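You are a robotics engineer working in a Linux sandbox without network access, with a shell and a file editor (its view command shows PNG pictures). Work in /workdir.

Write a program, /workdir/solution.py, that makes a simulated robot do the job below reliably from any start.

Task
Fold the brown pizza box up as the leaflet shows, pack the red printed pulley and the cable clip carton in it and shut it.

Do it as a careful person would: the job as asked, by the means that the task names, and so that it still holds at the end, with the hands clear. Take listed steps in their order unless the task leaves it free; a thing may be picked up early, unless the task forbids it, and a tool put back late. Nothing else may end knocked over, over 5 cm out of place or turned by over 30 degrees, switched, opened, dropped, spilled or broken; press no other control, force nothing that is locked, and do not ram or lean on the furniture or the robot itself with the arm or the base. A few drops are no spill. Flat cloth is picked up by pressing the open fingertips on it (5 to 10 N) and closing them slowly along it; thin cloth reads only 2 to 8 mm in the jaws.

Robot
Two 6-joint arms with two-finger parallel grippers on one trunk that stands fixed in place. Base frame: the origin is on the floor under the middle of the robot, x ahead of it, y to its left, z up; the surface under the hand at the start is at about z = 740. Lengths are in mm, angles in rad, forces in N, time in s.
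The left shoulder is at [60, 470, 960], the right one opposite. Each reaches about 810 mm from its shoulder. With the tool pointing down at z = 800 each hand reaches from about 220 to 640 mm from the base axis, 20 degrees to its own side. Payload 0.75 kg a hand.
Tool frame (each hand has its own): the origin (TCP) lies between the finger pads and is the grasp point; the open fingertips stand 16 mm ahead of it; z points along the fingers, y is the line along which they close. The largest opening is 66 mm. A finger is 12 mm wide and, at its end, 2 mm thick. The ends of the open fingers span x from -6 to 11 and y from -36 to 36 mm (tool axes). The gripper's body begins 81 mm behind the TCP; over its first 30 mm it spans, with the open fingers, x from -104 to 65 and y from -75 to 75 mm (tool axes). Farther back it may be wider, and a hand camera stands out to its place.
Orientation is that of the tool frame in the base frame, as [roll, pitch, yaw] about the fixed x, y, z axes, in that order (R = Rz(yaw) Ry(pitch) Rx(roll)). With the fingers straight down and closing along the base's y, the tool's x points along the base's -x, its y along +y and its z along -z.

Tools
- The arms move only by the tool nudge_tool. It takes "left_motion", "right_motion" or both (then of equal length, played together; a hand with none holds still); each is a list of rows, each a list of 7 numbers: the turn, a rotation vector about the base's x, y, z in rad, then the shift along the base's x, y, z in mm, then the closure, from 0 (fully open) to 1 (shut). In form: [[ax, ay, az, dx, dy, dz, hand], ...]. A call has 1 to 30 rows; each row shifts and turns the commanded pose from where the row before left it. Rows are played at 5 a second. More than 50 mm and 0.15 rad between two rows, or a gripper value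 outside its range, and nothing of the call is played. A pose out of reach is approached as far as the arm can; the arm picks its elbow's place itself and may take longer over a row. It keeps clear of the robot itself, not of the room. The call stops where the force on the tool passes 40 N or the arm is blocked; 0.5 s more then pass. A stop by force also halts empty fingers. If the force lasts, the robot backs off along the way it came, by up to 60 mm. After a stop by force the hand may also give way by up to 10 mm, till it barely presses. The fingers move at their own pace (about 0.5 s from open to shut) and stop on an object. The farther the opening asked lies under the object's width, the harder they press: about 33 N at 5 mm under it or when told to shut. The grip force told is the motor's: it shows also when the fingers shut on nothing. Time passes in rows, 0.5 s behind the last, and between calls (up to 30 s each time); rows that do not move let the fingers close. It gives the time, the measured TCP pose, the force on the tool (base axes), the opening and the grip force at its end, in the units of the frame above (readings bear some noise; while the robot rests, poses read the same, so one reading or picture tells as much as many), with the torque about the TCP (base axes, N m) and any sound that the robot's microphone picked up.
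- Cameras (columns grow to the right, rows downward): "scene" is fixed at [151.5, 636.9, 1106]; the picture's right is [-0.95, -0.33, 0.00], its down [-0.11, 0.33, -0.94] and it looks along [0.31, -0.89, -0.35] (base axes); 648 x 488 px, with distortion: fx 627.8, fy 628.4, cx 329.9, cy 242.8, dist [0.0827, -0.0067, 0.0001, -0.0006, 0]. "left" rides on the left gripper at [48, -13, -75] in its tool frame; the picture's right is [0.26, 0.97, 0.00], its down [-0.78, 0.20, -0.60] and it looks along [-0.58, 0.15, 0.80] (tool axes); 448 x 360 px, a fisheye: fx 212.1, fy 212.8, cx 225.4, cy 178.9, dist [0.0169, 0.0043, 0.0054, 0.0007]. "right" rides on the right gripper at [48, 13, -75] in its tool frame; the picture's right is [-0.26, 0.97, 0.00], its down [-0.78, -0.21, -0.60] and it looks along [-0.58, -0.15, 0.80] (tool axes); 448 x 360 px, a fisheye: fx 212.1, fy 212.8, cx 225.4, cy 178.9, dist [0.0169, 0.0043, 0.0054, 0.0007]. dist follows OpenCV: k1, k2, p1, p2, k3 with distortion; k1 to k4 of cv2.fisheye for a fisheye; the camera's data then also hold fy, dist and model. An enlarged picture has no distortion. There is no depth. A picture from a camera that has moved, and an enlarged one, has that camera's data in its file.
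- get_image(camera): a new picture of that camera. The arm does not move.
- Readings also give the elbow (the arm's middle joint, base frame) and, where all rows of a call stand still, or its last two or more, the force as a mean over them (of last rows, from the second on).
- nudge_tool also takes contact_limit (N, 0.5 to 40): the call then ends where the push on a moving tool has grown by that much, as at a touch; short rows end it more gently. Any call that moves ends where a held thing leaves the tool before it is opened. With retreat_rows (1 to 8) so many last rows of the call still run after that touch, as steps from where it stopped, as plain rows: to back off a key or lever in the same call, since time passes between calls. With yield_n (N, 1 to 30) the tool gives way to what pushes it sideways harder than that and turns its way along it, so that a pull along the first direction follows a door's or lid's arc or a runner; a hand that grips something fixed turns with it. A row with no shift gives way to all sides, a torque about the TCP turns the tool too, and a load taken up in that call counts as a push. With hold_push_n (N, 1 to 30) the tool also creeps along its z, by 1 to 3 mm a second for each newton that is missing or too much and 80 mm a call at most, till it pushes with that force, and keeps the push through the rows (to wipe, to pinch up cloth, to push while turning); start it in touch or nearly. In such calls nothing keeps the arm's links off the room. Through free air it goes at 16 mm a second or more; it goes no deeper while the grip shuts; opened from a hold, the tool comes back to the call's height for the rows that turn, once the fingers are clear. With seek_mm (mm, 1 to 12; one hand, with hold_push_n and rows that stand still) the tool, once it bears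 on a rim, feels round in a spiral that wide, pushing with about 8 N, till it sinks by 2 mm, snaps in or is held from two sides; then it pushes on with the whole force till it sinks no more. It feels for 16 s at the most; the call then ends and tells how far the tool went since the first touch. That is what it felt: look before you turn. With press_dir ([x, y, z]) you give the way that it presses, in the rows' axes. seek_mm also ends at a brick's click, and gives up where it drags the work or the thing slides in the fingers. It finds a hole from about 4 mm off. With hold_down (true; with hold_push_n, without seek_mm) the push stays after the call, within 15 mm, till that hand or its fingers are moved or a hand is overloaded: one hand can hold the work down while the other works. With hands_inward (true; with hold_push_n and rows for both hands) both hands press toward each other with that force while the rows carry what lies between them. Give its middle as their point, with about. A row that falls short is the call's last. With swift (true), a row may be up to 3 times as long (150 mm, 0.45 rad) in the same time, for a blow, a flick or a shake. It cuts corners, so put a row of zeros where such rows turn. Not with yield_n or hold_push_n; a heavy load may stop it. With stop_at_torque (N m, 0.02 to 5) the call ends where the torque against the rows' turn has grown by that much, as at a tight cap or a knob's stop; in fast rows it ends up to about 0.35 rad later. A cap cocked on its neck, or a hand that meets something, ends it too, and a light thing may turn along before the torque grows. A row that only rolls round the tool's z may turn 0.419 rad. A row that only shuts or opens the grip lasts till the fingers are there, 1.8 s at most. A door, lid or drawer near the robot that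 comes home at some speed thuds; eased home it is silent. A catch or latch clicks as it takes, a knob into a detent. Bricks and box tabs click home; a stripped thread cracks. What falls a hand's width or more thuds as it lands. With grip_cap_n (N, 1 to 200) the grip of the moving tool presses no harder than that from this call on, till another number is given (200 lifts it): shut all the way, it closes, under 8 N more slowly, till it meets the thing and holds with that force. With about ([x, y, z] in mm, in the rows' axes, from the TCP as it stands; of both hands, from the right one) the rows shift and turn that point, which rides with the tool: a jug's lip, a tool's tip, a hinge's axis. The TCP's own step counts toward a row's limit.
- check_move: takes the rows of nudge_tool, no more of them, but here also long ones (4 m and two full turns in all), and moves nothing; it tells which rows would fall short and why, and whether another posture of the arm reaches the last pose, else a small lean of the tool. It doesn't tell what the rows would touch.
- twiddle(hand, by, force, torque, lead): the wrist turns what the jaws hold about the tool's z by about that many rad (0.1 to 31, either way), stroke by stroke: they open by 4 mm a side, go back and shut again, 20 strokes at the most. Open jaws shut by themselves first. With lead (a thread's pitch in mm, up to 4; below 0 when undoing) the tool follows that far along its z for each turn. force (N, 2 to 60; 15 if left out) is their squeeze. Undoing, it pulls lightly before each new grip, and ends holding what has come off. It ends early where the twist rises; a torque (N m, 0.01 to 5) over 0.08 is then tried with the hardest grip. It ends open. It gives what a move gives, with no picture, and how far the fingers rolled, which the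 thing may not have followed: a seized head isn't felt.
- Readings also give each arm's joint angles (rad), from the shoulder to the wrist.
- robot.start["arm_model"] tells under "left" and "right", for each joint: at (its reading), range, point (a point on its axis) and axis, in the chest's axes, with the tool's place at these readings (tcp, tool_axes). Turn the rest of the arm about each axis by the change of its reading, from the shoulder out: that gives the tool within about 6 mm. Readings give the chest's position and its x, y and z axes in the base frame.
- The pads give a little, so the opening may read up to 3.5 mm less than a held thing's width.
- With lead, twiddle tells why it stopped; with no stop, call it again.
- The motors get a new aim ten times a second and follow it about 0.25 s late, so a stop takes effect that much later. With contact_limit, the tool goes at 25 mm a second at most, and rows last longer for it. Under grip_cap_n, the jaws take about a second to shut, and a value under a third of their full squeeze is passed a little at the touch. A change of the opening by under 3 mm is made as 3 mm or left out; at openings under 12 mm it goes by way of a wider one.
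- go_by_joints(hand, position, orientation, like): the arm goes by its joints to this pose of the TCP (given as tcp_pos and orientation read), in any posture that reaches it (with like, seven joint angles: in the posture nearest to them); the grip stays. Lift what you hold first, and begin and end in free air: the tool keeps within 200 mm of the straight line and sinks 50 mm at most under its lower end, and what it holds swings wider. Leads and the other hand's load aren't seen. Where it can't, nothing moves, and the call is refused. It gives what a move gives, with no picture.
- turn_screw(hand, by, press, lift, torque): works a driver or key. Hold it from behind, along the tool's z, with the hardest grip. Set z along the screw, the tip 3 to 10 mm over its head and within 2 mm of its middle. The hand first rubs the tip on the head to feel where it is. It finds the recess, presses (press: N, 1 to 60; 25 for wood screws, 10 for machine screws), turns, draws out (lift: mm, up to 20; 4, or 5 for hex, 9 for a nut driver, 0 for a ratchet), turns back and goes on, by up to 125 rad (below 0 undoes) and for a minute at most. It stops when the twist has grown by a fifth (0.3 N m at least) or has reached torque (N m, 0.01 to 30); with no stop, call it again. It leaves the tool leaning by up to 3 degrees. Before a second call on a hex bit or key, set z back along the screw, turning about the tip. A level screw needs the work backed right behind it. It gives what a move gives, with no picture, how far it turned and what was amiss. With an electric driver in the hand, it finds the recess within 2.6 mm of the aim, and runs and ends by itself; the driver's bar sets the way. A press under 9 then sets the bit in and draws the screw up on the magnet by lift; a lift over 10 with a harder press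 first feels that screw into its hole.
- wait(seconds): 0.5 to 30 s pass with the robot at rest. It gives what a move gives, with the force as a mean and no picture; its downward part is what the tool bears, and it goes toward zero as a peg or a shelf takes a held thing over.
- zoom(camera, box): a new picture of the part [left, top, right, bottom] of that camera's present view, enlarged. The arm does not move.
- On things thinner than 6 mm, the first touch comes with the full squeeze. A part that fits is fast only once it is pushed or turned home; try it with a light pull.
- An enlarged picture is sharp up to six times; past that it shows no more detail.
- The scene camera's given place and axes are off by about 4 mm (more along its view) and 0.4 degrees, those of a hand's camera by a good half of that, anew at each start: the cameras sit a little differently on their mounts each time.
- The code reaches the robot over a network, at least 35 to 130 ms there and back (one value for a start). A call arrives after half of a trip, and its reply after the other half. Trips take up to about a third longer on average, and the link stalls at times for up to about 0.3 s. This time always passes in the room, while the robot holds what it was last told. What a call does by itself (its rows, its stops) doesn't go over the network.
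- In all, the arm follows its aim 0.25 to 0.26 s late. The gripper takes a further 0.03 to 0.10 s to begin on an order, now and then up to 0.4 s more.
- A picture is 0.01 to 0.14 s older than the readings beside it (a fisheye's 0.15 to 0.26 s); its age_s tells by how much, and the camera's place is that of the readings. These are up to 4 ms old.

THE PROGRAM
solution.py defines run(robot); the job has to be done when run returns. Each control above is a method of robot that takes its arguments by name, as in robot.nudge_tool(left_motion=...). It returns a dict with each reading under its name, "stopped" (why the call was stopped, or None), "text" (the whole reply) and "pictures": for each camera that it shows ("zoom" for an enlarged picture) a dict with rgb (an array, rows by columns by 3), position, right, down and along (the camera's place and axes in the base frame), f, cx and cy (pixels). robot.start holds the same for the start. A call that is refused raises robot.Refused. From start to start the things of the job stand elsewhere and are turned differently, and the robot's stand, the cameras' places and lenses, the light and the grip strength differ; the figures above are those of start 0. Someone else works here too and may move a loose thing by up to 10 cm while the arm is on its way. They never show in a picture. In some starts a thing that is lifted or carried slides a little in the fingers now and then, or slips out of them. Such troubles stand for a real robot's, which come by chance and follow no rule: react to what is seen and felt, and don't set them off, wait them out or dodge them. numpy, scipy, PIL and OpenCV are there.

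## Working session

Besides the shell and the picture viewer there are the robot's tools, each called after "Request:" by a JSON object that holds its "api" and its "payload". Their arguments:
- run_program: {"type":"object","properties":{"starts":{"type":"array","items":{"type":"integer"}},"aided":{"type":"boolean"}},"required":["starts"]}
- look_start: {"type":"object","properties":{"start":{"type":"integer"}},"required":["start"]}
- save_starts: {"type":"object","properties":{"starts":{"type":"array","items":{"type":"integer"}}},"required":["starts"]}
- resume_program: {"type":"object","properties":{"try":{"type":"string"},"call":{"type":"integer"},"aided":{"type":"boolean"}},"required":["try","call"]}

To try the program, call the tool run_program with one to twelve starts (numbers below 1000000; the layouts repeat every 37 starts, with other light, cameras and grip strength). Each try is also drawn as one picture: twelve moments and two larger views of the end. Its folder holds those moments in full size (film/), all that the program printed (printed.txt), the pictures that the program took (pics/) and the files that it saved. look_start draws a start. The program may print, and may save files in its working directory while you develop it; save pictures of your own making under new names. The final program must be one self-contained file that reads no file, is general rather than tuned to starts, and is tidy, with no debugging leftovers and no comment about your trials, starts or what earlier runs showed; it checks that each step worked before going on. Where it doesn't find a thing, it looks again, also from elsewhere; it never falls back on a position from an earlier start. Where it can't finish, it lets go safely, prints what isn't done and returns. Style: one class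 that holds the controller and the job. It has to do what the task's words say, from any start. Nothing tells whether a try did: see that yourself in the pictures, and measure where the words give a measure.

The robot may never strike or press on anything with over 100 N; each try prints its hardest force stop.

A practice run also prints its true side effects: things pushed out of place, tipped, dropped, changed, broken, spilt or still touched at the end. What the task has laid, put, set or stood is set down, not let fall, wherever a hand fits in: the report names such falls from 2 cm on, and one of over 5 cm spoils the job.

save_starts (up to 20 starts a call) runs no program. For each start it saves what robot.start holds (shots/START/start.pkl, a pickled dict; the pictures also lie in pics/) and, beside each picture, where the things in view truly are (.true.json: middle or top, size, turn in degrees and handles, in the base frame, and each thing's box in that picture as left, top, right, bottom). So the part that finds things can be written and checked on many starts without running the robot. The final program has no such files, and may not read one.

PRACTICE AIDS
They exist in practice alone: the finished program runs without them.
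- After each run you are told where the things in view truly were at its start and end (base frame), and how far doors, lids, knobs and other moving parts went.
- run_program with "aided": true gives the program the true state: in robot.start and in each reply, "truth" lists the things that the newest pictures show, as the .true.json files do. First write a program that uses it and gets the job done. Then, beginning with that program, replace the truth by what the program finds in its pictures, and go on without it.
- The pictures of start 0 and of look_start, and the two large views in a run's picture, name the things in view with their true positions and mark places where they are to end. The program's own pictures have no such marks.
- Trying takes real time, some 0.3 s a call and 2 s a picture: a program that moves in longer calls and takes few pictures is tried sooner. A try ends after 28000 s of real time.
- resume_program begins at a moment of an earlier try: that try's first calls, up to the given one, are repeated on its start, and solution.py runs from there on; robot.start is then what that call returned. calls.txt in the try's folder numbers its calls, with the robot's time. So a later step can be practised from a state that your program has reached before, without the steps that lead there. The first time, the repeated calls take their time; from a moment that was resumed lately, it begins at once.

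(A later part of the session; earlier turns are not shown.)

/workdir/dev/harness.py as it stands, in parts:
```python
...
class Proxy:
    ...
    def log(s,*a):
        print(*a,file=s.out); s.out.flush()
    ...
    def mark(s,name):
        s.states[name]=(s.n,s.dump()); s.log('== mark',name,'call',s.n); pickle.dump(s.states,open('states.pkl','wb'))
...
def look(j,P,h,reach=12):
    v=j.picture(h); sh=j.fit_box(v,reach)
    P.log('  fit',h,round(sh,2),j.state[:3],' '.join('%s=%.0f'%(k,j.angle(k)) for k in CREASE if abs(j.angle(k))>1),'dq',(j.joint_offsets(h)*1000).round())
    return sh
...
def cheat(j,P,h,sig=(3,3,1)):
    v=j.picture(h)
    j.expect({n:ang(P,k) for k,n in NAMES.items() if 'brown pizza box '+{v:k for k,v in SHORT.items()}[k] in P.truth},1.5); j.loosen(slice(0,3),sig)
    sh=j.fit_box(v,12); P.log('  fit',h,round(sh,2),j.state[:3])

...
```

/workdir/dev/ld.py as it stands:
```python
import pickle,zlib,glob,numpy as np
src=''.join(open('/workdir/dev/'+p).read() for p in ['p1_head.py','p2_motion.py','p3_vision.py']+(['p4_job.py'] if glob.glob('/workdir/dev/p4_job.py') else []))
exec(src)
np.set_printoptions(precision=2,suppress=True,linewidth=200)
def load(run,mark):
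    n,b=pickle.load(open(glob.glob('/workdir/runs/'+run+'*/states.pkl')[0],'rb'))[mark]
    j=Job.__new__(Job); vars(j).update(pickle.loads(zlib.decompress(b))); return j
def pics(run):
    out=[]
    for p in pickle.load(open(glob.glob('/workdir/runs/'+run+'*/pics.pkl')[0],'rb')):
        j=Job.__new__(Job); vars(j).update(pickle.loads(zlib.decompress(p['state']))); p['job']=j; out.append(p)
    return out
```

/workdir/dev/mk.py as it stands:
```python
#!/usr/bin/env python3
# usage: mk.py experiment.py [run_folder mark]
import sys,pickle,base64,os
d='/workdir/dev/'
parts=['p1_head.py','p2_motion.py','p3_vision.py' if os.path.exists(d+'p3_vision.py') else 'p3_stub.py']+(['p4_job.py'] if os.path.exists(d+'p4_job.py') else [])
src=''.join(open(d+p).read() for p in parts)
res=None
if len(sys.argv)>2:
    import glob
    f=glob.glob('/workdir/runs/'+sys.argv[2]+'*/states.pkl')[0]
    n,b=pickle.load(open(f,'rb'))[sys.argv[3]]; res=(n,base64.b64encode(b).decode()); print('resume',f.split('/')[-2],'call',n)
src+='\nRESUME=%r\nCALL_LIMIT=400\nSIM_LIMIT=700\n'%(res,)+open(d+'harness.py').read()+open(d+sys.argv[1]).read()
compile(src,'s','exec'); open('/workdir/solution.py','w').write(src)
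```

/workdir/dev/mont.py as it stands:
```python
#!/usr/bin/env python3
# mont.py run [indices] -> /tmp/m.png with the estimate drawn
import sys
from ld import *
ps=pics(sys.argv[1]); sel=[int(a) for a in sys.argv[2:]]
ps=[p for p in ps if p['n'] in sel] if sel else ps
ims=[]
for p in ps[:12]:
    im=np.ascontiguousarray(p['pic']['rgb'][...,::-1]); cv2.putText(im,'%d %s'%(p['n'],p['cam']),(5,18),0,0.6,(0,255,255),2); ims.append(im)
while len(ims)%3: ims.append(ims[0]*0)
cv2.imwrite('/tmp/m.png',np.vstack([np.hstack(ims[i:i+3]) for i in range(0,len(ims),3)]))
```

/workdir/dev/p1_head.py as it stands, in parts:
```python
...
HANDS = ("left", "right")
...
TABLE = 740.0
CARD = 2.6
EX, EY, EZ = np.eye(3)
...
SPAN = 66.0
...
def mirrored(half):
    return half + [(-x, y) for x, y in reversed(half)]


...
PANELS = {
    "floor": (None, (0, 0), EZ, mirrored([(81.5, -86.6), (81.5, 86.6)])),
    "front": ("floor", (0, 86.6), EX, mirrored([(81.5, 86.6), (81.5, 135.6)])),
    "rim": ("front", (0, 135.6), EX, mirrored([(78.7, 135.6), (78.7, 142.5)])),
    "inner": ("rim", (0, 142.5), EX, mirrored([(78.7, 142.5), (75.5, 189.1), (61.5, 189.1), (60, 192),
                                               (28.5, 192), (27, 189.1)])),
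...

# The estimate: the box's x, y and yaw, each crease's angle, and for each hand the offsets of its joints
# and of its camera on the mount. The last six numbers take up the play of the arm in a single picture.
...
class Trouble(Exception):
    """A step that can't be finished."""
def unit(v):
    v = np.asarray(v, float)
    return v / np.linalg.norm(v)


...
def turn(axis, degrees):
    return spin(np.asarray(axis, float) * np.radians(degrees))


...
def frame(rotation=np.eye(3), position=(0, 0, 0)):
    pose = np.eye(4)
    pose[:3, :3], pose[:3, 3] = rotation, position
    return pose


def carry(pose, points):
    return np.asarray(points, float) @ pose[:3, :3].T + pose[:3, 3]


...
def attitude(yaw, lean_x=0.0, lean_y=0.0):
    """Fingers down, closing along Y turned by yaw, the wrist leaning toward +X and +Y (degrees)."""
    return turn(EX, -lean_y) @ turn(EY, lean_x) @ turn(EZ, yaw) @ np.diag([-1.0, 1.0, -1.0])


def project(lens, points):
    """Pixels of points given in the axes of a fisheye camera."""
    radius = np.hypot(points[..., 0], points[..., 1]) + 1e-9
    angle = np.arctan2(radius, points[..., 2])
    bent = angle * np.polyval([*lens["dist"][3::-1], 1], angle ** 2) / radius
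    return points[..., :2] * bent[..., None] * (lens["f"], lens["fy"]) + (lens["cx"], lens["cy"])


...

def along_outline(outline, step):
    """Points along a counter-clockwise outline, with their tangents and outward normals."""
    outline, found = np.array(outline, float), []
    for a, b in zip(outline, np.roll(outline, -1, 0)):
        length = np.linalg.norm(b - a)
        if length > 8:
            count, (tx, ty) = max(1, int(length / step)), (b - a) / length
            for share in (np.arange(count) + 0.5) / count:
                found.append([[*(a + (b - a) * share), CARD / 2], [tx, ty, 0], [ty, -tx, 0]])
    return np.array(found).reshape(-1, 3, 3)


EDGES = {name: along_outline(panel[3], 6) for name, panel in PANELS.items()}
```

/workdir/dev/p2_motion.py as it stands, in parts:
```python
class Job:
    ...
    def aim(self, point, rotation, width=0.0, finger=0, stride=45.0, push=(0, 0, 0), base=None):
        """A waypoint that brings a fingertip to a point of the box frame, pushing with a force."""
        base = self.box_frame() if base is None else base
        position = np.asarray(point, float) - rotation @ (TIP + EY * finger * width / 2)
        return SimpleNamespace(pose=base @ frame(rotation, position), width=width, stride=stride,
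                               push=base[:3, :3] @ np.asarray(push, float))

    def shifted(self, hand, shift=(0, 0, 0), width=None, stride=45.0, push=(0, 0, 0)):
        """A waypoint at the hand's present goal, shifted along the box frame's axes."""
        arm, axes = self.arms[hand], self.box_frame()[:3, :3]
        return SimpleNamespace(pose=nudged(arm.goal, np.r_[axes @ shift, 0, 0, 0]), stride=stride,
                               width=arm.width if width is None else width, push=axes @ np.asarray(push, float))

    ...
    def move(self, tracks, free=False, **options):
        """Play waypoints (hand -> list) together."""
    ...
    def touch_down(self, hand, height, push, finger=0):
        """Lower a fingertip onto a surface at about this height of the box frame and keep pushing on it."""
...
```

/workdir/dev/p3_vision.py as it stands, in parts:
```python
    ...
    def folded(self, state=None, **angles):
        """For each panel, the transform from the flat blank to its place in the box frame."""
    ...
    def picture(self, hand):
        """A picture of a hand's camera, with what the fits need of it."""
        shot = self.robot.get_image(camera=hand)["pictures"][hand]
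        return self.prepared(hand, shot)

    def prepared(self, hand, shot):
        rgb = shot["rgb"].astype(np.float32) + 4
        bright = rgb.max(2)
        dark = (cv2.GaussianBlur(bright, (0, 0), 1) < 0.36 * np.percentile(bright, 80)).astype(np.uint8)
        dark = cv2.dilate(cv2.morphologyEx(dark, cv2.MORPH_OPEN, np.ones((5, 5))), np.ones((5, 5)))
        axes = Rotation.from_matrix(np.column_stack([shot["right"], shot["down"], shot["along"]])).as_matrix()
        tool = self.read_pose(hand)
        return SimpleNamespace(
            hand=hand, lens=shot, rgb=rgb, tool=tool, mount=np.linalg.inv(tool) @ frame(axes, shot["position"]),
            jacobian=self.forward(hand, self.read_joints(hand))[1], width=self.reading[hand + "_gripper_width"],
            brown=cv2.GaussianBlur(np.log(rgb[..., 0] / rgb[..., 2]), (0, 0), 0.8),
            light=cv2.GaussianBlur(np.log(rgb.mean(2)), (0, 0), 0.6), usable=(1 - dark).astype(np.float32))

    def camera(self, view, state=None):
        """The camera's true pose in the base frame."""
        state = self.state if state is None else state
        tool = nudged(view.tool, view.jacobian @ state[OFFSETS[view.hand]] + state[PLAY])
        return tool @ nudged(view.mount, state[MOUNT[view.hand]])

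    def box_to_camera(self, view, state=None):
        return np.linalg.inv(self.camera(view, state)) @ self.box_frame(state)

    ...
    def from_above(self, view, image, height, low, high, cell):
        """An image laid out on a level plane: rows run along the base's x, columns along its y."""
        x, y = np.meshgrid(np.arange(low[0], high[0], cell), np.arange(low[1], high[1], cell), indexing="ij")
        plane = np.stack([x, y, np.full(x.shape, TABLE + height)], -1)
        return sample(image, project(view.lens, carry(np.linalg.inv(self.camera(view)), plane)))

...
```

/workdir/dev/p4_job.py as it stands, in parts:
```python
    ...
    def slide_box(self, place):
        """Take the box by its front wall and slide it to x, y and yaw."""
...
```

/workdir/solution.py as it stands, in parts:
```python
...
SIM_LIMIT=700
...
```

View /tmp/m.png

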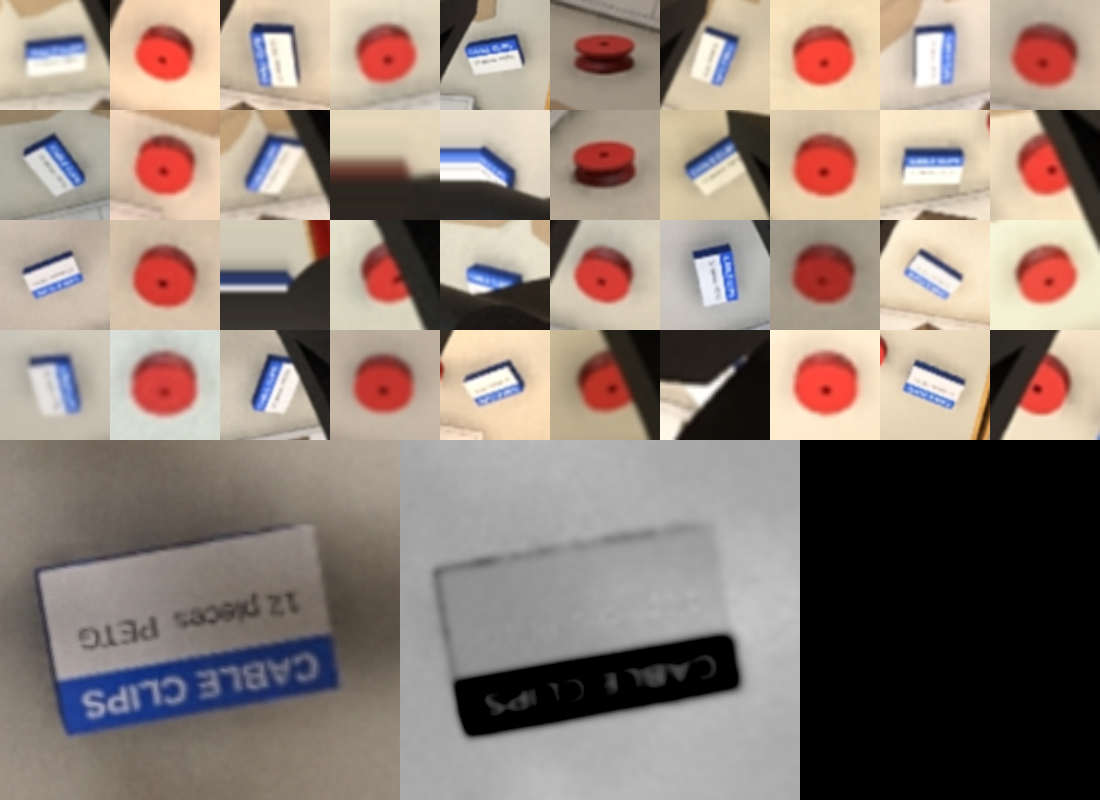

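```bash
cd /workdir/dev; python - <<'EOF'
s=open('p1_head.py').read()
s=s.replace('''# The estimate: the box's x''','''# The things to pack: the colour channel that marks them, their outline, the part of their top that lacks
# that colour, their width in the jaws and their place along Y in the box.
ITEM_HEIGHT = 17.0
ITEMS = {
    "carton": SimpleNamespace(channel=2, levels=(0.1, 0.35), outline=mirrored([(21, -35), (21, 35)]),
                              plain=[(-21, -35), (7, -35), (7, 35), (-21, 35)], width=42, slot=-32),
    "pulley": SimpleNamespace(channel=0, levels=(0.55, 0.85), plain=None, width=48, slot=38,
                              outline=[(24 * np.cos(a), 24 * np.sin(a)) for a in np.arange(16) * np.pi / 8]),
}

# The estimate: the box's x''')
open('p1_head.py','w').write(s)
s=open('p3_vision.py').read()
s+='''
    def find_item(self, view, name, floor=0.0):
        """The best match for a thing to pack in this picture: its quality, and x, y and yaw in the base frame."""
        item, top = ITEMS[name], floor + ITEM_HEIGHT
        tint = np.log(view.rgb[..., item.channel] / np.delete(view.rgb, item.channel, 2).max(2))
        colour = np.clip((cv2.GaussianBlur(tint, (0, 0), 0.7) - item.levels[0]) / np.ptp(item.levels), 0, 1)
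        colour = colour * (view.rgb.max(2) > 0.15 * np.percentile(view.rgb, 80))
        evidence = (colour - (1 - colour) * view.usable).astype(np.float32)
        low, eye = np.array([200, -420]), self.camera(view)[:3, 3]
        blobs = cv2.connectedComponentsWithStats((self.from_above(view, evidence, top, low, (780, 420), 2) > 0.2).astype(np.uint8))
        best = (0.0, None)
        for area, middle in zip(blobs[2][1:, cv2.CC_STAT_AREA] * 4, blobs[3][1:, ::-1] * 2 + low):
            if not 300 < area < 7000:
                continue
            corner = middle - 90
            patch = cv2.morphologyEx(self.from_above(view, evidence, top, corner, corner + 179.5, 1), cv2.MORPH_CLOSE, np.ones((5, 5)))

            def mask_at(place):
                def drawn(outline, depth=0.0):
                    points = np.array(outline) @ turn(EZ, place[2])[:2, :2].T + place[:2]
                    points = points + (eye[:2] - points) * depth / (eye[2] - TABLE - top + depth)
                    return np.round((points - corner)[:, ::-1] * 16).astype(np.int32)

                mask = np.zeros(patch.shape, np.uint8)
                cv2.fillConvexPoly(mask, cv2.convexHull(np.r_[drawn(item.outline), drawn(item.outline, ITEM_HEIGHT)]), 1, shift=4)
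                if item.plain:
                    cv2.fillConvexPoly(mask, drawn(item.plain), 0, shift=4)
                return mask > 0

            def score(place):
                return patch[mask_at(place)].sum()

            starts = [np.r_[middle - turn(EZ, yaw)[:2, 0] * 7, yaw] for yaw in range(0, 360, 30)] if item.plain else [np.r_[middle, 0]]
            steps = np.array([1, 1, 1.5 if item.plain else 0])
            place = max((climb(score, start, steps, (8, 4)) for start in starts), key=score)
            place = climb(score, place, steps, (2, 1, 0.5))
            mask = mask_at(place)
            quality = np.clip(patch[mask], 0, 1).sum() / (mask.sum() + np.clip(patch[25:-25, 25:-25][~mask[25:-25, 25:-25]], 0, 1).sum())
            best = max(best, (quality, place), key=lambda found: found[0])
        return best
'''
open('p3_vision.py','w').write(s)
s=open('p1_head.py').read()
s=s.replace('''def along_outline(''','''def climb(score, start, steps, scales):
    """Step each number up and down, in ever smaller steps, as long as the score grows."""
    best, value = np.array(start, float), score(start)
    for scale in scales:
        for _ in range(8):
            before = value
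            for step in np.diag(steps)[np.flatnonzero(steps)] * scale:
                for trial in (best + step, best - step):
                    gained = score(trial)
                    if gained > value:
                        best, value = trial, gained
                        break
            if value == before:
                break
    return best


def along_outline(''')
open('p1_head.py','w').write(s)
EOF
cat > t9.py <<'EOF'
from ld import *
import json,time
def show(tag,j,v,T):
    s=tag
    for name in ITEMS:
        t0=time.time(); q,p=j.find_item(v,name)
        s+=' | %s q%.2f '%(name,q)
        if p is not None: s+='e%s yaw %.0f'%((p[:2]-T[name][:2]).round(),(p[2]-T[name][2])%360 if name=='carton' else 0)
        s+=' %.2fs'%(time.time()-t0)
    print(s)
T={'carton':np.array([538,-215,-80]),'pulley':np.array([548,37,0])}
for p in pics('056'):
    j=p['job']; show('%d %s'%(p['n'],p['cam']),j,j.prepared(p['cam'],p['pic']),T)
for n in range(20):
    class R: start=pickle.load(open('/workdir/shots/%d/start.pkl'%n,'rb'))
    j=Job(R); T={}
    for cam in ('left','right','scene'):
        d=json.load(open('/workdir/shots/%d/pics/000_%s.true.json'%(n,cam)))
        for t in (d if isinstance(d,list) else d.get('things',d)):
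            if t['name'] in('cable clip carton','red printed pulley'): T[t['name'].split()[-1]]=np.array([*t['centre'][:2],t['yaw']])
    for k in ITEMS: T.setdefault(k,np.zeros(3))
    for h in HANDS: show('%d %s'%(n,h[0]),j,j.prepared(h,R.start['pictures'][h]),T)
EOF
python t9.py
```

```text
273 left | carton q0.72 e[13. -6.] yaw 93 0.08s | pulley q0.91 e[ 8. -0.] yaw 0 0.04s
275 left | carton q0.70 e[13. -8.] yaw 89 0.08s | pulley q0.87 e[ 9. -2.] yaw 0 0.04s
276 right | carton q0.74 e[ 9. -3.] yaw 90 0.08s | pulley q0.76 e[ 8. -4.] yaw 0 0.04s
278 left | carton q0.82 e[ 12. -11.] yaw 90 0.08s | pulley q0.60 e[ 8. -2.] yaw 0 0.04s
279 right | carton q0.23 e[ 9. -2.] yaw 90 0.07s | pulley q0.81 e[ 9. -3.] yaw 0 0.04s
281 left | carton q0.40 e[18. -4.] yaw 102 0.10s | pulley q0.94 e[ 7. -0.] yaw 0 0.04s
282 right | carton q0.85 e[ 9. -4.] yaw 90 0.08s | pulley q0.75 e[ 8. -2.] yaw 0 0.04s
0 l | carton q0.00  0.03s | pulley q0.77 e[ 1. -3.] yaw 0 0.04s
0 r | carton q0.64 e[-3. -6.] yaw 88 0.08s | pulley q0.61 e[-76. 328.] yaw 0 0.05s
1 l | carton q0.60 e[10. -4.] yaw 89 0.08s | pulley q0.00  0.03s
1 r | carton q0.00  0.03s | pulley q0.80 e[26. -8.] yaw 0 0.04s
2 l | carton q0.82 e[0. 9.] yaw 93 0.09s | pulley q0.00  0.04s
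2 r | carton q0.00  0.03s | pulley q0.00  0.03s
3 l | carton q0.57 e[-19.  -3.] yaw 90 0.09s | pulley q0.34 e[-9. -2.] yaw 0 0.04s
3 r | carton q0.00  0.03s | pulley q0.77 e[-7.  3.] yaw 0 0.04s
4 l | carton q0.00  0.03s | pulley q0.79 e[20. -2.] yaw 0 0.03s
4 r | carton q0.64 e[ 13. -21.] yaw 92 0.07s | pulley q0.00  0.03s
5 l | carton q0.00  0.03s | pulley q0.85 e[28.  8.] yaw 0 0.05s
5 r | carton q0.83 e[ 14. -12.] yaw 91 0.08s | pulley q0.00  0.03s
6 l | carton q0.00  0.03s | pulley q0.00  0.03s
6 r | carton q0.63 e[-8. -4.] yaw 86 0.08s | pulley q0.33 e[-107.  211.] yaw 0 0.04s
7 l | carton q0.76 e[ -5. -41.] yaw 86 0.09s | pulley q0.00  0.03s
7 r | carton q0.00  0.03s | pulley q0.00  0.03s
8 l | carton q0.00  0.06s | pulley q0.75 e[-17.  -8.] yaw 0 0.06s
8 r | carton q0.53 e[-5. 19.] yaw 86 0.09s | pulley q0.00  0.03s
9 l | carton q0.00  0.03s | pulley q0.36 e[-27.  12.] yaw 0 0.04s
9 r | carton q0.69 e[  4. -14.] yaw 92 0.07s | pulley q0.56 e[  3. -12.] yaw 0 0.03s
10 l | carton q0.00  0.03s | pulley q0.79 e[1. 9.] yaw 0 0.04s
10 r | carton q0.59 e[-24.  -3.] yaw 89 0.10s | pulley q0.56 e[-23. -13.] yaw 0 0.04s
11 l | carton q0.07 e[ 6. 35.] yaw 288 0.07s | pulley q0.47 e[-111.  263.] yaw 0 0.03s
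11 r | carton q0.00  0.03s | pulley q0.68 e[-103.  302.] yaw 0 0.03s
12 l | carton q0.62 e[-29. -27.] yaw 84 0.07s | pulley q0.76 e[ -4. -33.] yaw 0 0.04s
12 r | carton q0.00  0.03s | pulley q0.00  0.02s
13 l | carton q0.00  0.03s | pulley q0.69 e[-30.   5.] yaw 0 0.04s
13 r | carton q0.86 e[ 4. 15.] yaw 94 0.07s | pulley q0.00  0.03s
14 l | carton q0.25 e[ 5. 14.] yaw 95 0.10s | pulley q0.33 e[-141.  453.] yaw 0 0.04s
14 r | carton q0.00  0.03s | pulley q0.73 e[16. -9.] yaw 0 0.04s
15 l | carton q0.00  0.03s | pulley q0.69 e[ 1. -3.] yaw 0 0.04s
15 r | carton q0.65 e[-20.   2.] yaw 88 0.07s | pulley q0.35 e[-119.  226.] yaw 0 0.03s
16 l | carton q0.00  0.03s | pulley q0.77 e[0. 4.] yaw 0 0.04s
16 r | carton q0.79 e[2. 4.] yaw 90 0.07s | pulley q0.00  0.03s
17 l | carton q0.39 e[14. 13.] yaw 95 0.07s | pulley q0.23 e[19. 10.] yaw 0 0.03s
17 r | carton q0.00  0.03s | pulley q0.60 e[1. 6.] yaw 0 0.04s
18 l | carton q0.00  0.03s | pulley q0.85 e[ 20. -20.] yaw 0 0.04s
18 r | carton q0.00  0.03s | pulley q0.00  0.03s
19 l | carton q0.61 e[ 4. -3.] yaw 93 0.11s | pulley q0.62 e[ 9. -8.] yaw 0 0.04s
19 r | carton q0.00  0.03s | pulley q0.28 e[-123.  303.] yaw 0 0.04s
```

```bash
cd /workdir/dev; python - <<'EOF'
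s=open('p3_vision.py').read()
s=s.replace('''            quality = np.clip(patch[mask], 0, 1).sum() / (mask.sum() + np.clip(patch[25:-25, 25:-25][~mask[25:-25, 25:-25]], 0, 1).sum())
''','''            around = (cv2.dilate(mask.astype(np.uint8), np.ones((25, 25))) > 0) & ~mask
            quality = np.clip(patch[mask], 0, 1).sum() / (mask.sum() + ((patch[around] + 1) / 2).sum())
''')
open('p3_vision.py','w').write(s)
s=open('p1_head.py').read()
s=s.replace('''EDGES = {''','''GROUND = frame(position=TABLE * EZ)
EDGES = {''')
open('p1_head.py','w').write(s)
s=open('mk.py').read()
s=s.replace("src=''.join(open(d+p).read() for p in parts)","parts+=['p5_pack.py']\nsrc=''.join(open(d+p).read() for p in parts)")
open('mk.py','w').write(s)
s=open('ld.py').read()
s=s.replace("(['p4_job.py'] if","(['p4_job.py','p5_pack.py'] if")
open('ld.py','w').write(s)
EOF
cat > p5_pack.py <<'EOF'

    # ------------------------------------------------------------------ packing

    def park(self, hand, x=470, y=190, z=150, lean=0, **options):
        """Hold a hand over its own side of the table, with its camera toward the middle."""
        side = OUTWARD[hand]
        self.move({hand: [self.aim((x, side * y, z), attitude(-90 * side, -lean, 0.5 * side * lean), SPAN, base=GROUND)]},
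                  free=True, **options)

    def search(self, name):
        """Look for a thing from one place after another."""
        for place in ((470, 190, 150, 0), (570, 220, 170, 20), (440, 130, 190, 0), (560, 310, 190, 10)):
            found = []
            for hand in HANDS:
                self.park(hand, *place)
                found.append(self.find_item(self.picture(hand), name))
            quality, place = max(found, key=lambda match: match[0])
            if quality > 0.6:
                return place
        raise Trouble(f"the {name} is nowhere to be seen")

    def close_look(self, name, hand, place, rotation):
        """Hover near a thing and find it anew; None if it is not there."""
        aside = -22 * unit(rotation[:2, 0]) * -1
        self.move({hand: [self.aim((*(place[:2] + aside), z), rotation, SPAN, base=GROUND) for z in (120, 75)]}, free=True)
        quality, seen = self.find_item(self.picture(hand), name)
        return seen if quality > 0.6 and np.linalg.norm(seen[:2] - place[:2]) < 30 else None

    def draw_near(self, name, hand, place):
        """Press on a thing and slide it to where the hand can take it from straight above."""
        way = place[:2] - self.arms[hand].points[0][:2]
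        lean = np.degrees(np.arcsin(np.clip((np.linalg.norm(way) - 560) / 216, 0.1, 0.75)))
        rotation = turn(EZ, np.degrees(np.arctan2(way[1], way[0]))) @ attitude(0, -lean)
        place = self.close_look(name, hand, place, rotation)
        if place is None:
            return None
        target = np.array([512, OUTWARD[hand] * max(140, OUTWARD[hand] * place[1])])
        self.move({hand: [self.aim((*place[:2], z), rotation, base=GROUND) for z in (50, ITEM_HEIGHT + 10)]}, free=True)
        height = self.touch_down(hand, ITEM_HEIGHT, 6)
        pull = np.r_[2 * unit(target - place[:2]), -6]
        self.move({hand: [self.aim((*target, height), rotation, stride=12, push=pull, base=GROUND)]
                   + [self.aim((*target, height + z), rotation, push=-down * EZ, base=GROUND) for z, down in ((0, 4), (6, 0), (60, 0))]})
        return np.r_[target, place[2]]

    def put_in(self, name, hand, place):
        """Take a thing from straight above and set it down on the box's floor."""
        item = ITEMS[name]
        for _ in range(2):
            grip = attitude(place[2] % 180 - 90 if item.plain else 0)
            place = self.close_look(name, hand, place, grip)
            if place is None:
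                return
        grip = attitude(place[2] % 180 - 90 if item.plain else 0)

        def at(z, width, stride=45.0):
            return self.aim((*place[:2], z), grip, width, stride=stride, base=GROUND)

        self.move({hand: [at(45, SPAN), at(28, SPAN)]}, free=True)
        self.move({hand: [at(4, SPAN, 8)] * 3}, free=True)
        self.move({hand: [at(4, 0)] * 6}, grip_cap_n=20)
        width = self.reading[hand + "_gripper_width"]
        if abs(width - item.width + 1.5) > 5:
            self.move({hand: [at(4, SPAN)] * 2 + [at(90, SPAN)]})
            return
        inside = attitude(90)
        self.move({hand: [at(20, 0, 8), at(75, 0, 20), self.aim((0, item.slot, 75), inside, stride=25)]}, free=True)
        self.move({hand: [self.aim((0, item.slot, 18), inside, stride=15)]}, free=True)
        self.move({hand: [self.aim((0, item.slot, 3 + CARD), inside, stride=4, push=-2 * EZ)] * 2})
        self.move({hand: [self.shifted(hand, width=width + 14)] * 3 + [self.shifted(hand, (0, 0, 100), width + 14, 20)]}, grip_cap_n=200)
EOF
sed -i 's/^OTHER = .*/&\nOUTWARD = {"left": 1, "right": -1}/' p1_head.py
cat > e30.py <<'EOF'
CALL_LIMIT=200; SIM_LIMIT=460
def experiment(j,P):
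    W=frame(position=(0,0,TABLE))
    j.move({'right':[j.aim((440,-300,200),attitude(0,0,-30),66,base=W)]},free=True)
    j.slide_box((340,30,-90))
    j.move({'left':[j.aim((0,110,130),attitude(0,-15,0),66)]},free=True)
    look(j,P,'left',20)
    for name in ('carton','pulley'):
        place=j.search(name); P.log(name,place)
        hand='left' if place[1]>0 else 'right'
        if np.linalg.norm(place[:2]-j.arms[hand].points[0][:2])>575 or place[0]<500:
            place=j.draw_near(name,hand,place); P.log(name,place)
        j.put_in(name,hand,place)
        j.move({hand:[j.aim((0,ITEMS[name].slot+10,110),attitude(90),66)]},free=True)
        v=j.picture(hand); q,p=j.find_item(v,name,CARD); P.log(name,q,p,P.truth.get('cable clip carton'),P.truth.get('red printed pulley'))
        j.park(hand)
    j.move({'right':[j.aim((440,-300,200),attitude(0,0,-30),66,base=W)]},free=True)
    j.move({'left':[j.aim((0,110,130),attitude(0,-15,0),66)]},free=True)
    look(j,P,'left',20)
    j.slide_box((380,60,0))
    j.move({'left':[j.aim((0,90,130),attitude(0,0,25),66)]},free=True)
    look(j,P,'left',20)
    P.mark('packed')
EOF
./mk.py e30.py 052 ready
```

```text
resume 052_start10 call 266
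```

Request:
{"api": "resume_program", "payload": {"try": "052_start10", "call": 266, "aided": true}}

```text
start 10: the program ran to its end; ended at 606 s after 58 calls; force stops 0; side effects: none; picture: runs/057_start10/film.png
truly, at the start (base frame, mm): brown pizza box middle [323.0, -103.0, 741.0], turned 148.0 degrees; red printed pulley middle [548.0, 37.0, 748.0], turned 163.0 degrees; brown pizza box inside top [322.0, -105.0, 743.0], turned 148.0 degrees; cable clip carton middle [538.0, -215.0, 748.0], turned -80.0 degrees; brown pizza box right front ear middle [292.0, 48.0, 741.0], turned to -0.0 degrees (shut 90.0, open 0.0); brown pizza box inner wall middle [411.0, 38.0, 741.0], turned to -0.0 degrees (shut 90.0, open 0.0); brown pizza box wall top middle [396.0, 15.0, 741.0], turned to -0.0 degrees (shut 90.0, open 0.0); brown pizza box front wall middle [381.0, -9.0, 741.0], turned to -0.0 degrees (shut 90.0, open 0.0); brown pizza box left back ear middle [354.0, -253.0, 741.0], turned to 0.0 degrees (shut 90.0, open 0.0); brown pizza box left side middle [413.0, -159.0, 741.0], turned to -0.0 degrees (shut 90.0, open 0.0); brown pizza box back wall middle [264.0, -198.0, 741.0], turned to -0.0 degrees (shut 90.0, open 0.0); brown pizza box right side middle [233.0, -47.0, 741.0], turned to 0.0 degrees (shut 90.0, open 0.0); brown pizza box left front ear middle [472.0, -64.0, 741.0], turned to -0.0 degrees (shut 90.0, open 0.0); brown pizza box left lid wing middle [288.0, -341.0, 741.0], turned to 0.0 degrees (shut 90.0, open 0.0); brown pizza box lid middle [208.0, -288.0, 741.0], turned to -0.0 degrees (shut 90.0, open 0.0); red scrap tray middle [455.0, 295.0, 754.0], turned -90.0 degrees
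truly, at the end (base frame, mm): brown pizza box middle [370.0, 62.0, 741.0], turned 178.0 degrees; red printed pulley middle [375.0, 96.0, 751.0], turned -112.0 degrees; brown pizza box inside top [370.0, 60.0, 743.0], turned 178.0 degrees; cable clip carton middle [370.0, 22.0, 751.0], turned 88.0 degrees; brown pizza box wall top middle [373.0, 145.0, 791.0], turned to 82.7 degrees (shut 90.0, open 0.0); brown pizza box inner wall middle [373.0, 141.0, 767.0], turned to 96.4 degrees (shut 90.0, open 0.0); brown pizza box front wall middle [374.0, 148.0, 766.0], turned to 89.5 degrees (shut 90.0, open 0.0); brown pizza box left side middle [452.0, 58.0, 766.0], turned to 88.9 degrees (shut 90.0, open 0.0); brown pizza box right side middle [288.0, 65.0, 766.0], turned to 88.9 degrees (shut 90.0, open 0.0); brown pizza box lid flap middle [362.0, -137.0, 934.0], turned to 51.2 degrees (shut 90.0, open 0.0); red scrap tray middle [455.0, 295.0, 754.0], turned -90.0 degrees; brown pizza box left back ear middle [421.0, -23.0, 766.0], turned to 92.8 degrees (shut 90.0, open 0.0); brown pizza box right back ear middle [312.0, -18.0, 766.0], turned to 93.4 degrees (shut 90.0, open 0.0); brown pizza box left lid wing middle [437.0, -91.0, 858.0], turned to 102.2 degrees (shut 90.0, open 0.0); brown pizza box back wall middle [366.0, -43.0, 759.0], turned to 43.7 degrees (shut 90.0, open 0.0); brown pizza box lid middle [363.0, -102.0, 845.0], turned to 15.5 degrees (shut 90.0, open 0.0)
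truly, parts that move: brown pizza box right front ear turns from 90 (shut) to 0 (open) degrees: -0 at the start, -0 to 89.6 on the way, 89.6 at the end; brown pizza box inner wall turns from 90 (shut) to 0 (open) degrees: -0 at the start, -0 to 97.7 on the way, 96.4 at the end; brown pizza box wall top turns from 90 (shut) to 0 (open) degrees: -0 at the start, -0 to 83.1 on the way, 82.7 at the end; brown pizza box front wall turns from 90 (shut) to 0 (open) degrees: -0 at the start, -0 to 89.8 on the way, 89.5 at the end; brown pizza box left back ear turns from 90 (shut) to 0 (open) degrees: 0 at the start, 0 to 93 on the way, 92.8 at the end; brown pizza box left side turns from 90 (shut) to 0 (open) degrees: -0 at the start, -0 to 88.9 on the way, 88.9 at the end; brown pizza box back wall turns from 90 (shut) to 0 (open) degrees: -0 at the start, -0 to 43.7 on the way, 43.7 at the end; brown pizza box right side turns from 90 (shut) to 0 (open) degrees: 0 at the start, 0 to 88.9 on the way, 88.9 at the end
```

```bash
cd /workdir; WW=150 ./lp 057 | sed -E 's/ (nBE|fBE|BW|LID|nW|fW|FL)=[-0-9.]+//g; s/ front=.*//' | cut -c1-330; cd dev; ./mont.py 057
```

```text
057_start10
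#267 514s R tip[59.7 -362.4 200.7] lag[0.8 -0.9 0.7] F[-4.7 -1.2 -1.1] w66
#268 516s L tip[-2 82.1 62.3] lag[-2 -0.9 0.3] F[0.7 -0.4 1.9] w40
#269 518s L tip[-2.5 82.6 22.1] lag[-2.6 -0.5 -1.9] F[-0.7 -0.6 4.7] w8
#270 522s L tip[44 -28.2 22.1] lag[1.8 3.3 -0.9] F[-6.1 8.3 5.7] w8
#271 524s L tip[-2.1 82.6 64.4] lag[-1.9 0.1 -10.6] F[1.2 1.1 -2.9] w30
#272 526s L tip[-0.8 111.8 119.7] lag[-0.6 2.4 -10.3] F[6.8 8 -1.4] w66
#273 pic left b[334 31] -90
 fit left 0.91 [340.5 28.8 -89.8]
#274 527s L tip[-162.7 132.8 145.5] lag[-1.8 3.4 -4.5] F[3.4 6.2 -0.9] w66
#275 pic left b[334 31] -90
#276 531s R tip[216.1 128.1 147.8] lag[-3 -0.5 -2.2] F[4.8 -6.5 -0.2] w66
#277 pic right b[334 31] -90
carton [548.8 -217.8 10.5]
#278 536s R tip[226.9 201.9 74.7] lag[1 -2 -0.2] F[0.2 0.9 1.6] w66
#279 pic right b[334 31] -90
#280 538s R tip[222.9 199.3 73.6] lag[-2.4 -2.3 -1.4] F[1.1 -1.9 0.3] w66
#281 pic right b[334 31] -90
#282 539s R tip[251.5 207.8 27.5] lag[4.3 3 -0.5] F[-0.7 2.3 2.3] w66
#283 541s R tip[249.7 204.3 3] lag[2.6 -0.4 -1] F[-0.8 0.3 2.9] w66
#284 542s R tip[249.5 203.8 1.8] lag[2.4 -0.8 -2.2] F[2.3 -1.1 3.1] w41
#285 547s R tip[-4 -36.7 73.7] lag[-3.8 -4.7 -1.3] F[5.8 -3.3 -0.3] w41
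#286 548s R tip[-1.2 -33.2 18.4] lag[-1.1 -1.2 0.4] F[-0.2 0.1 1.2] w41
#287 550s R tip[2.6 -33.4 5.3] lag[2.5 -1.4 -0.3] F[7.5 -3.5 7.5] w41
#288 552s R tip[1.1 -31.9 101.2] lag[0.9 0.2 -4.4] F[-1.4 0.3 -2.8] w54
#289 553s R tip[2.1 -19.8 110.9] lag[2.1 2.2 0.9] F[7.1 -3.5 -0.7] w66
#290 pic right b[335 36] -90
carton 0.6272175795650767 [305.8 28 90] {'name': 'cable clip carton', 'centre': [297, 34, 751], 'size': [70, 42, 17], 'yaw': 0, 'tilt': 0, 'foot_top_z': [743, 760]} {'name': 'red printed pulley', 'centre': [548, 37, 748], 'size': 
#291 557s R tip[219.4 130.9 149.8] lag[0.4 2.5 -0.2] F[0.5 -0.4 -3.7] w66
#292 558s L tip[-163.1 129.3 148.4] lag[-2.1 -0.3 -1.6] F[3.9 6.2 -0.3] w66
#293 pic left b[335 36] -90
#294 559s R tip[217.9 131.8 153.5] lag[-1 3.1 3.5] F[-4 6.7 0] w66
#295 pic right b[335 36] -90
pulley [558.3 37 0]
#296 561s L tip[-17.7 196.6 78.4] lag[4.1 -4.9 3.3] F[0.6 0.6 1.6] w66
#297 pic left b[335 36] -90
#298 563s L tip[-7.8 207.9 22.2] lag[-0.7 -7 -4.8] F[-4.7 -5.3 2.3] w0
#299 564s L tip[-4.3 213.9 22.2] lag[2.7 -1.2 2.8] F[-5 -6.6 10] w0
#300 565s L tip[-3.7 214.5 22.4] lag[0.5 0.6 0.2] F[0.5 0.3 0.1] w0
#301 569s L tip[-109.1 177.4 84.4] lag[1.5 5.6 1.9] F[0.4 0.3 -2.6] w0
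pulley [512 140 0.]
#302 571s L tip[-111.7 154.8 77.4] lag[-0.9 4.5 2.5] F[0.6 1.2 1.4] w66
#303 pic left b[335 36] -90
#304 572s L tip[-105.4 159.3 76.7] lag[-0.6 -0.5 1.7] F[1.2 0.4 1.9] w66
#305 pic left b[335 36] -90
#306 574s L tip[-108.2 180.6 23.9] lag[-4.3 -2.4 -4.2] F[-3.2 -5.4 1.8] w66
#307 575s L tip[-104 184.8 6] lag[-0.3 1.7 2] F[-1 -1.6 1.7] w66
#308 577s L tip[-104.2 183.3 2.4] lag[-0.5 0.3 -1.6] F[-1.4 -1.5 2.1] w47
#309 580s L tip[7 35.1 73.1] lag[7 -2.9 -1.9] F[4.3 2.7 -1.5] w47
#310 582s L tip[1.6 38.2 21.5] lag[1.5 0.1 3.5] F[0.6 0.1 1.3] w47
#311 583s L tip[-1.1 36.8 5.6] lag[-1 -1.2 -0.1] F[-7 -4.8 6.7] w47
#312 586s L tip[0.4 39.5 101.4] lag[0.4 1.5 -4.2] F[-0.5 0.4 -3.1] w61
#313 587s L tip[-1.3 52.8 109.5] lag[-1.4 4.7 -0.5] F[-6.1 -3.3 -0.8] w66
#314 pic left b[336 33] -91
pulley 0.8413019384776761 [378.9 28 0] {'name': 'cable clip carton', 'centre': [298, 32, 751], 'size': [70, 42, 17], 'yaw': 0, 'tilt': 0, 'foot_top_z': [743, 760]} {'name': 'red printed pulley', 'centre': [371, 29, 751], 'size': [
#315 590s L tip[-160.3 130.5 151.6] lag[0.6 1.1 1.6] F[4.7 5.5 -0.6] w66
#316 593s R tip[330.6 96.2 198.7] lag[1.5 -2.7 -1.1] F[0 6 1.2] w66
#317 595s L tip[3.3 107.2 131.4] lag[3.3 -2.7 1.4] F[-5.2 -4.6 -0.5] w66
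#318 pic left b[336 33] -91
 fit left 0.92 [341.4 27.9 -90]
#319 596s L tip[-0.4 84.3 64.9] lag[-0.4 1.3 2.9] F[0.9 0.1 2.1] w40
#320 598s L tip[-1.5 83.3 24.7] lag[-1.5 0.3 0.7] F[0.2 0.3 4.7] w8
#321 602s L tip[-117.1 38.6 23.9] lag[-2.1 -0.3 1] F[0.5 1 9.5] w8
#322 605s L tip[-1.3 83.6 74.4] lag[-1.7 0.7 -0.5] F[0.4 0.4 -3.6] w30
#323 606s L tip[1.3 95 129.7] lag[0.8 4.9 -0.2] F[3.4 -3 -2.1] w66
#324 pic left b[370 62] -2
 fit left 1.0 [373.7 59.5 -1.3]
== mark packed call 324
09:16:51
```

View /tmp/m.png

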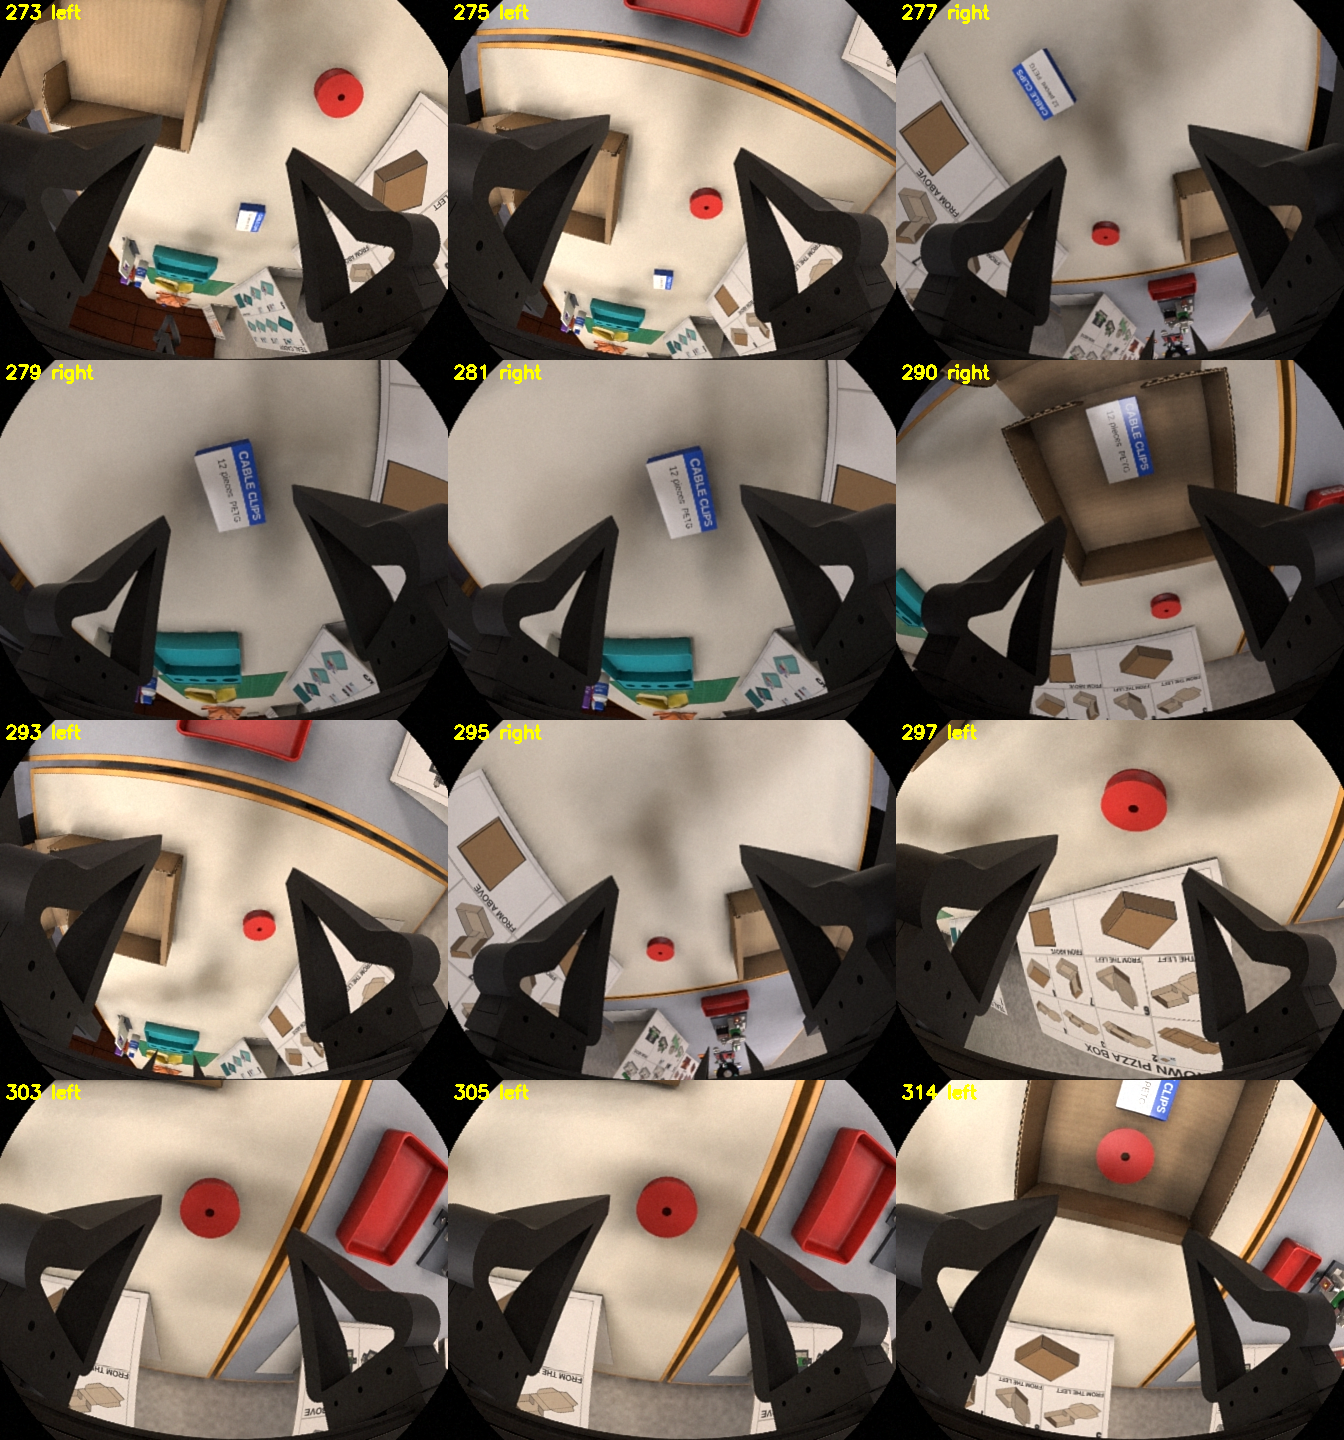

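```bash
cd /workdir/dev
cat > t10.py <<'EOF'
from ld import *
import json
for n in range(20):
    T={}
    for cam in ('left','right','scene'):
        d=json.load(open('/workdir/shots/%d/pics/000_%s.true.json'%(n,cam)))
        for t in (d if isinstance(d,list) else d.get('things',d)): T[t['name']]=t
    print(n,[(k[:9],[int(a) for a in t['centre'][:2]]) for k,t in T.items() if k in('red scrap tray','leaflet') or 'caddy' in k and 'leaflet' not in k][:3], T.get('red scrap tray',{}).get('size') if n<2 else '')
ims=[]
for run,ns in (('029',None),('040',None),('041',None),('044',None)):
    ps=pics(run); print(run,[(p['n'],p['cam'][0]) for p in ps])
EOF
python t10.py
```

```text
0 [('red scrap', [455, 345])] [80.0, 120.0, 28.0]
1 [('red scrap', [455, 295])] [80.0, 120.0, 28.0]
2 [('red scrap', [505, 395]), ('teal cadd', [495, -491])] 
3 [] 
4 [] 
5 [] 
6 [] 
7 [('red scrap', [505, 495]), ('teal cadd', [495, -391])] 
8 [] 
9 [('red scrap', [455, 295])] 
10 [('red scrap', [455, 295])] 
11 [] 
12 [] 
13 [] 
14 [] 
15 [] 
16 [] 
17 [] 
18 [('teal cadd', [495, -541])] 
19 [('red scrap', [455, 395])] 
029 [(2, 'l'), (3, 'r'), (11, 'l'), (12, 'r'), (20, 'l'), (21, 'r'), (28, 'l'), (37, 'l'), (53, 'l'), (61, 'l'), (70, 'l'), (79, 'l'), (85, 'r'), (94, 'l'), (95, 'r')]
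040 [(83, 'r'), (94, 'r'), (99, 'l'), (109, 'l')]
041 [(118, 'l'), (127, 'l')]
044 [(167, 'r'), (176, 'r'), (193, 'r'), (201, 'r'), (212, 'r'), (220, 'r'), (229, 'r')]
```

```bash
cd /workdir/dev; cat > mont.py <<'EOF'
#!/usr/bin/env python3
# mont.py run n n n [run: ...] -> /tmp/m.png ; D=1 draws the estimate
import sys,os
from ld import *
ims=[]
for spec in ' '.join(sys.argv[1:]).split(','):
    a=spec.split(); ps=pics(a[0]); sel=[int(x) for x in a[1:]]
    for k,p in enumerate(ps):
        if sel and p['n'] not in sel: continue
        im=np.ascontiguousarray(p['pic']['rgb'][...,::-1]); j=p['job']
        if os.environ.get('D'):
            v=j.prepared(p['cam'],p['pic'])
            if os.environ['D']=='2' and k+1<len(ps): j.state=ps[k+1]['job'].state
            for name,pose in j.folded().items():
                c=np.array(PANELS[name][3],float); ring=np.concatenate([np.linspace(a_,b_,8,endpoint=False) for a_,b_ in zip(c,np.roll(c,-1,0))])
                cv2.polylines(im,[np.round(project(v.lens,carry(j.box_to_camera(v)@pose,np.c_[ring,np.full(len(ring),1.3)]))).astype(np.int32)],True,(0,255,0),1)
        cv2.putText(im,'%s %d %s'%(a[0][:3]+a[0][9:],p['n'],p['cam'][0]),(5,18),0,0.6,(0,255,255),2); ims.append(im)
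ims=ims[:12]
while len(ims)%3: ims.append(ims[0]*0)
cv2.imwrite('/tmp/m.png',np.vstack([np.hstack(ims[i:i+3]) for i in range(0,len(ims),3)]))
EOF
./mont.py 029 2 3, 040, 041, 044 176 212 220 229
```

```text
(no output)
```

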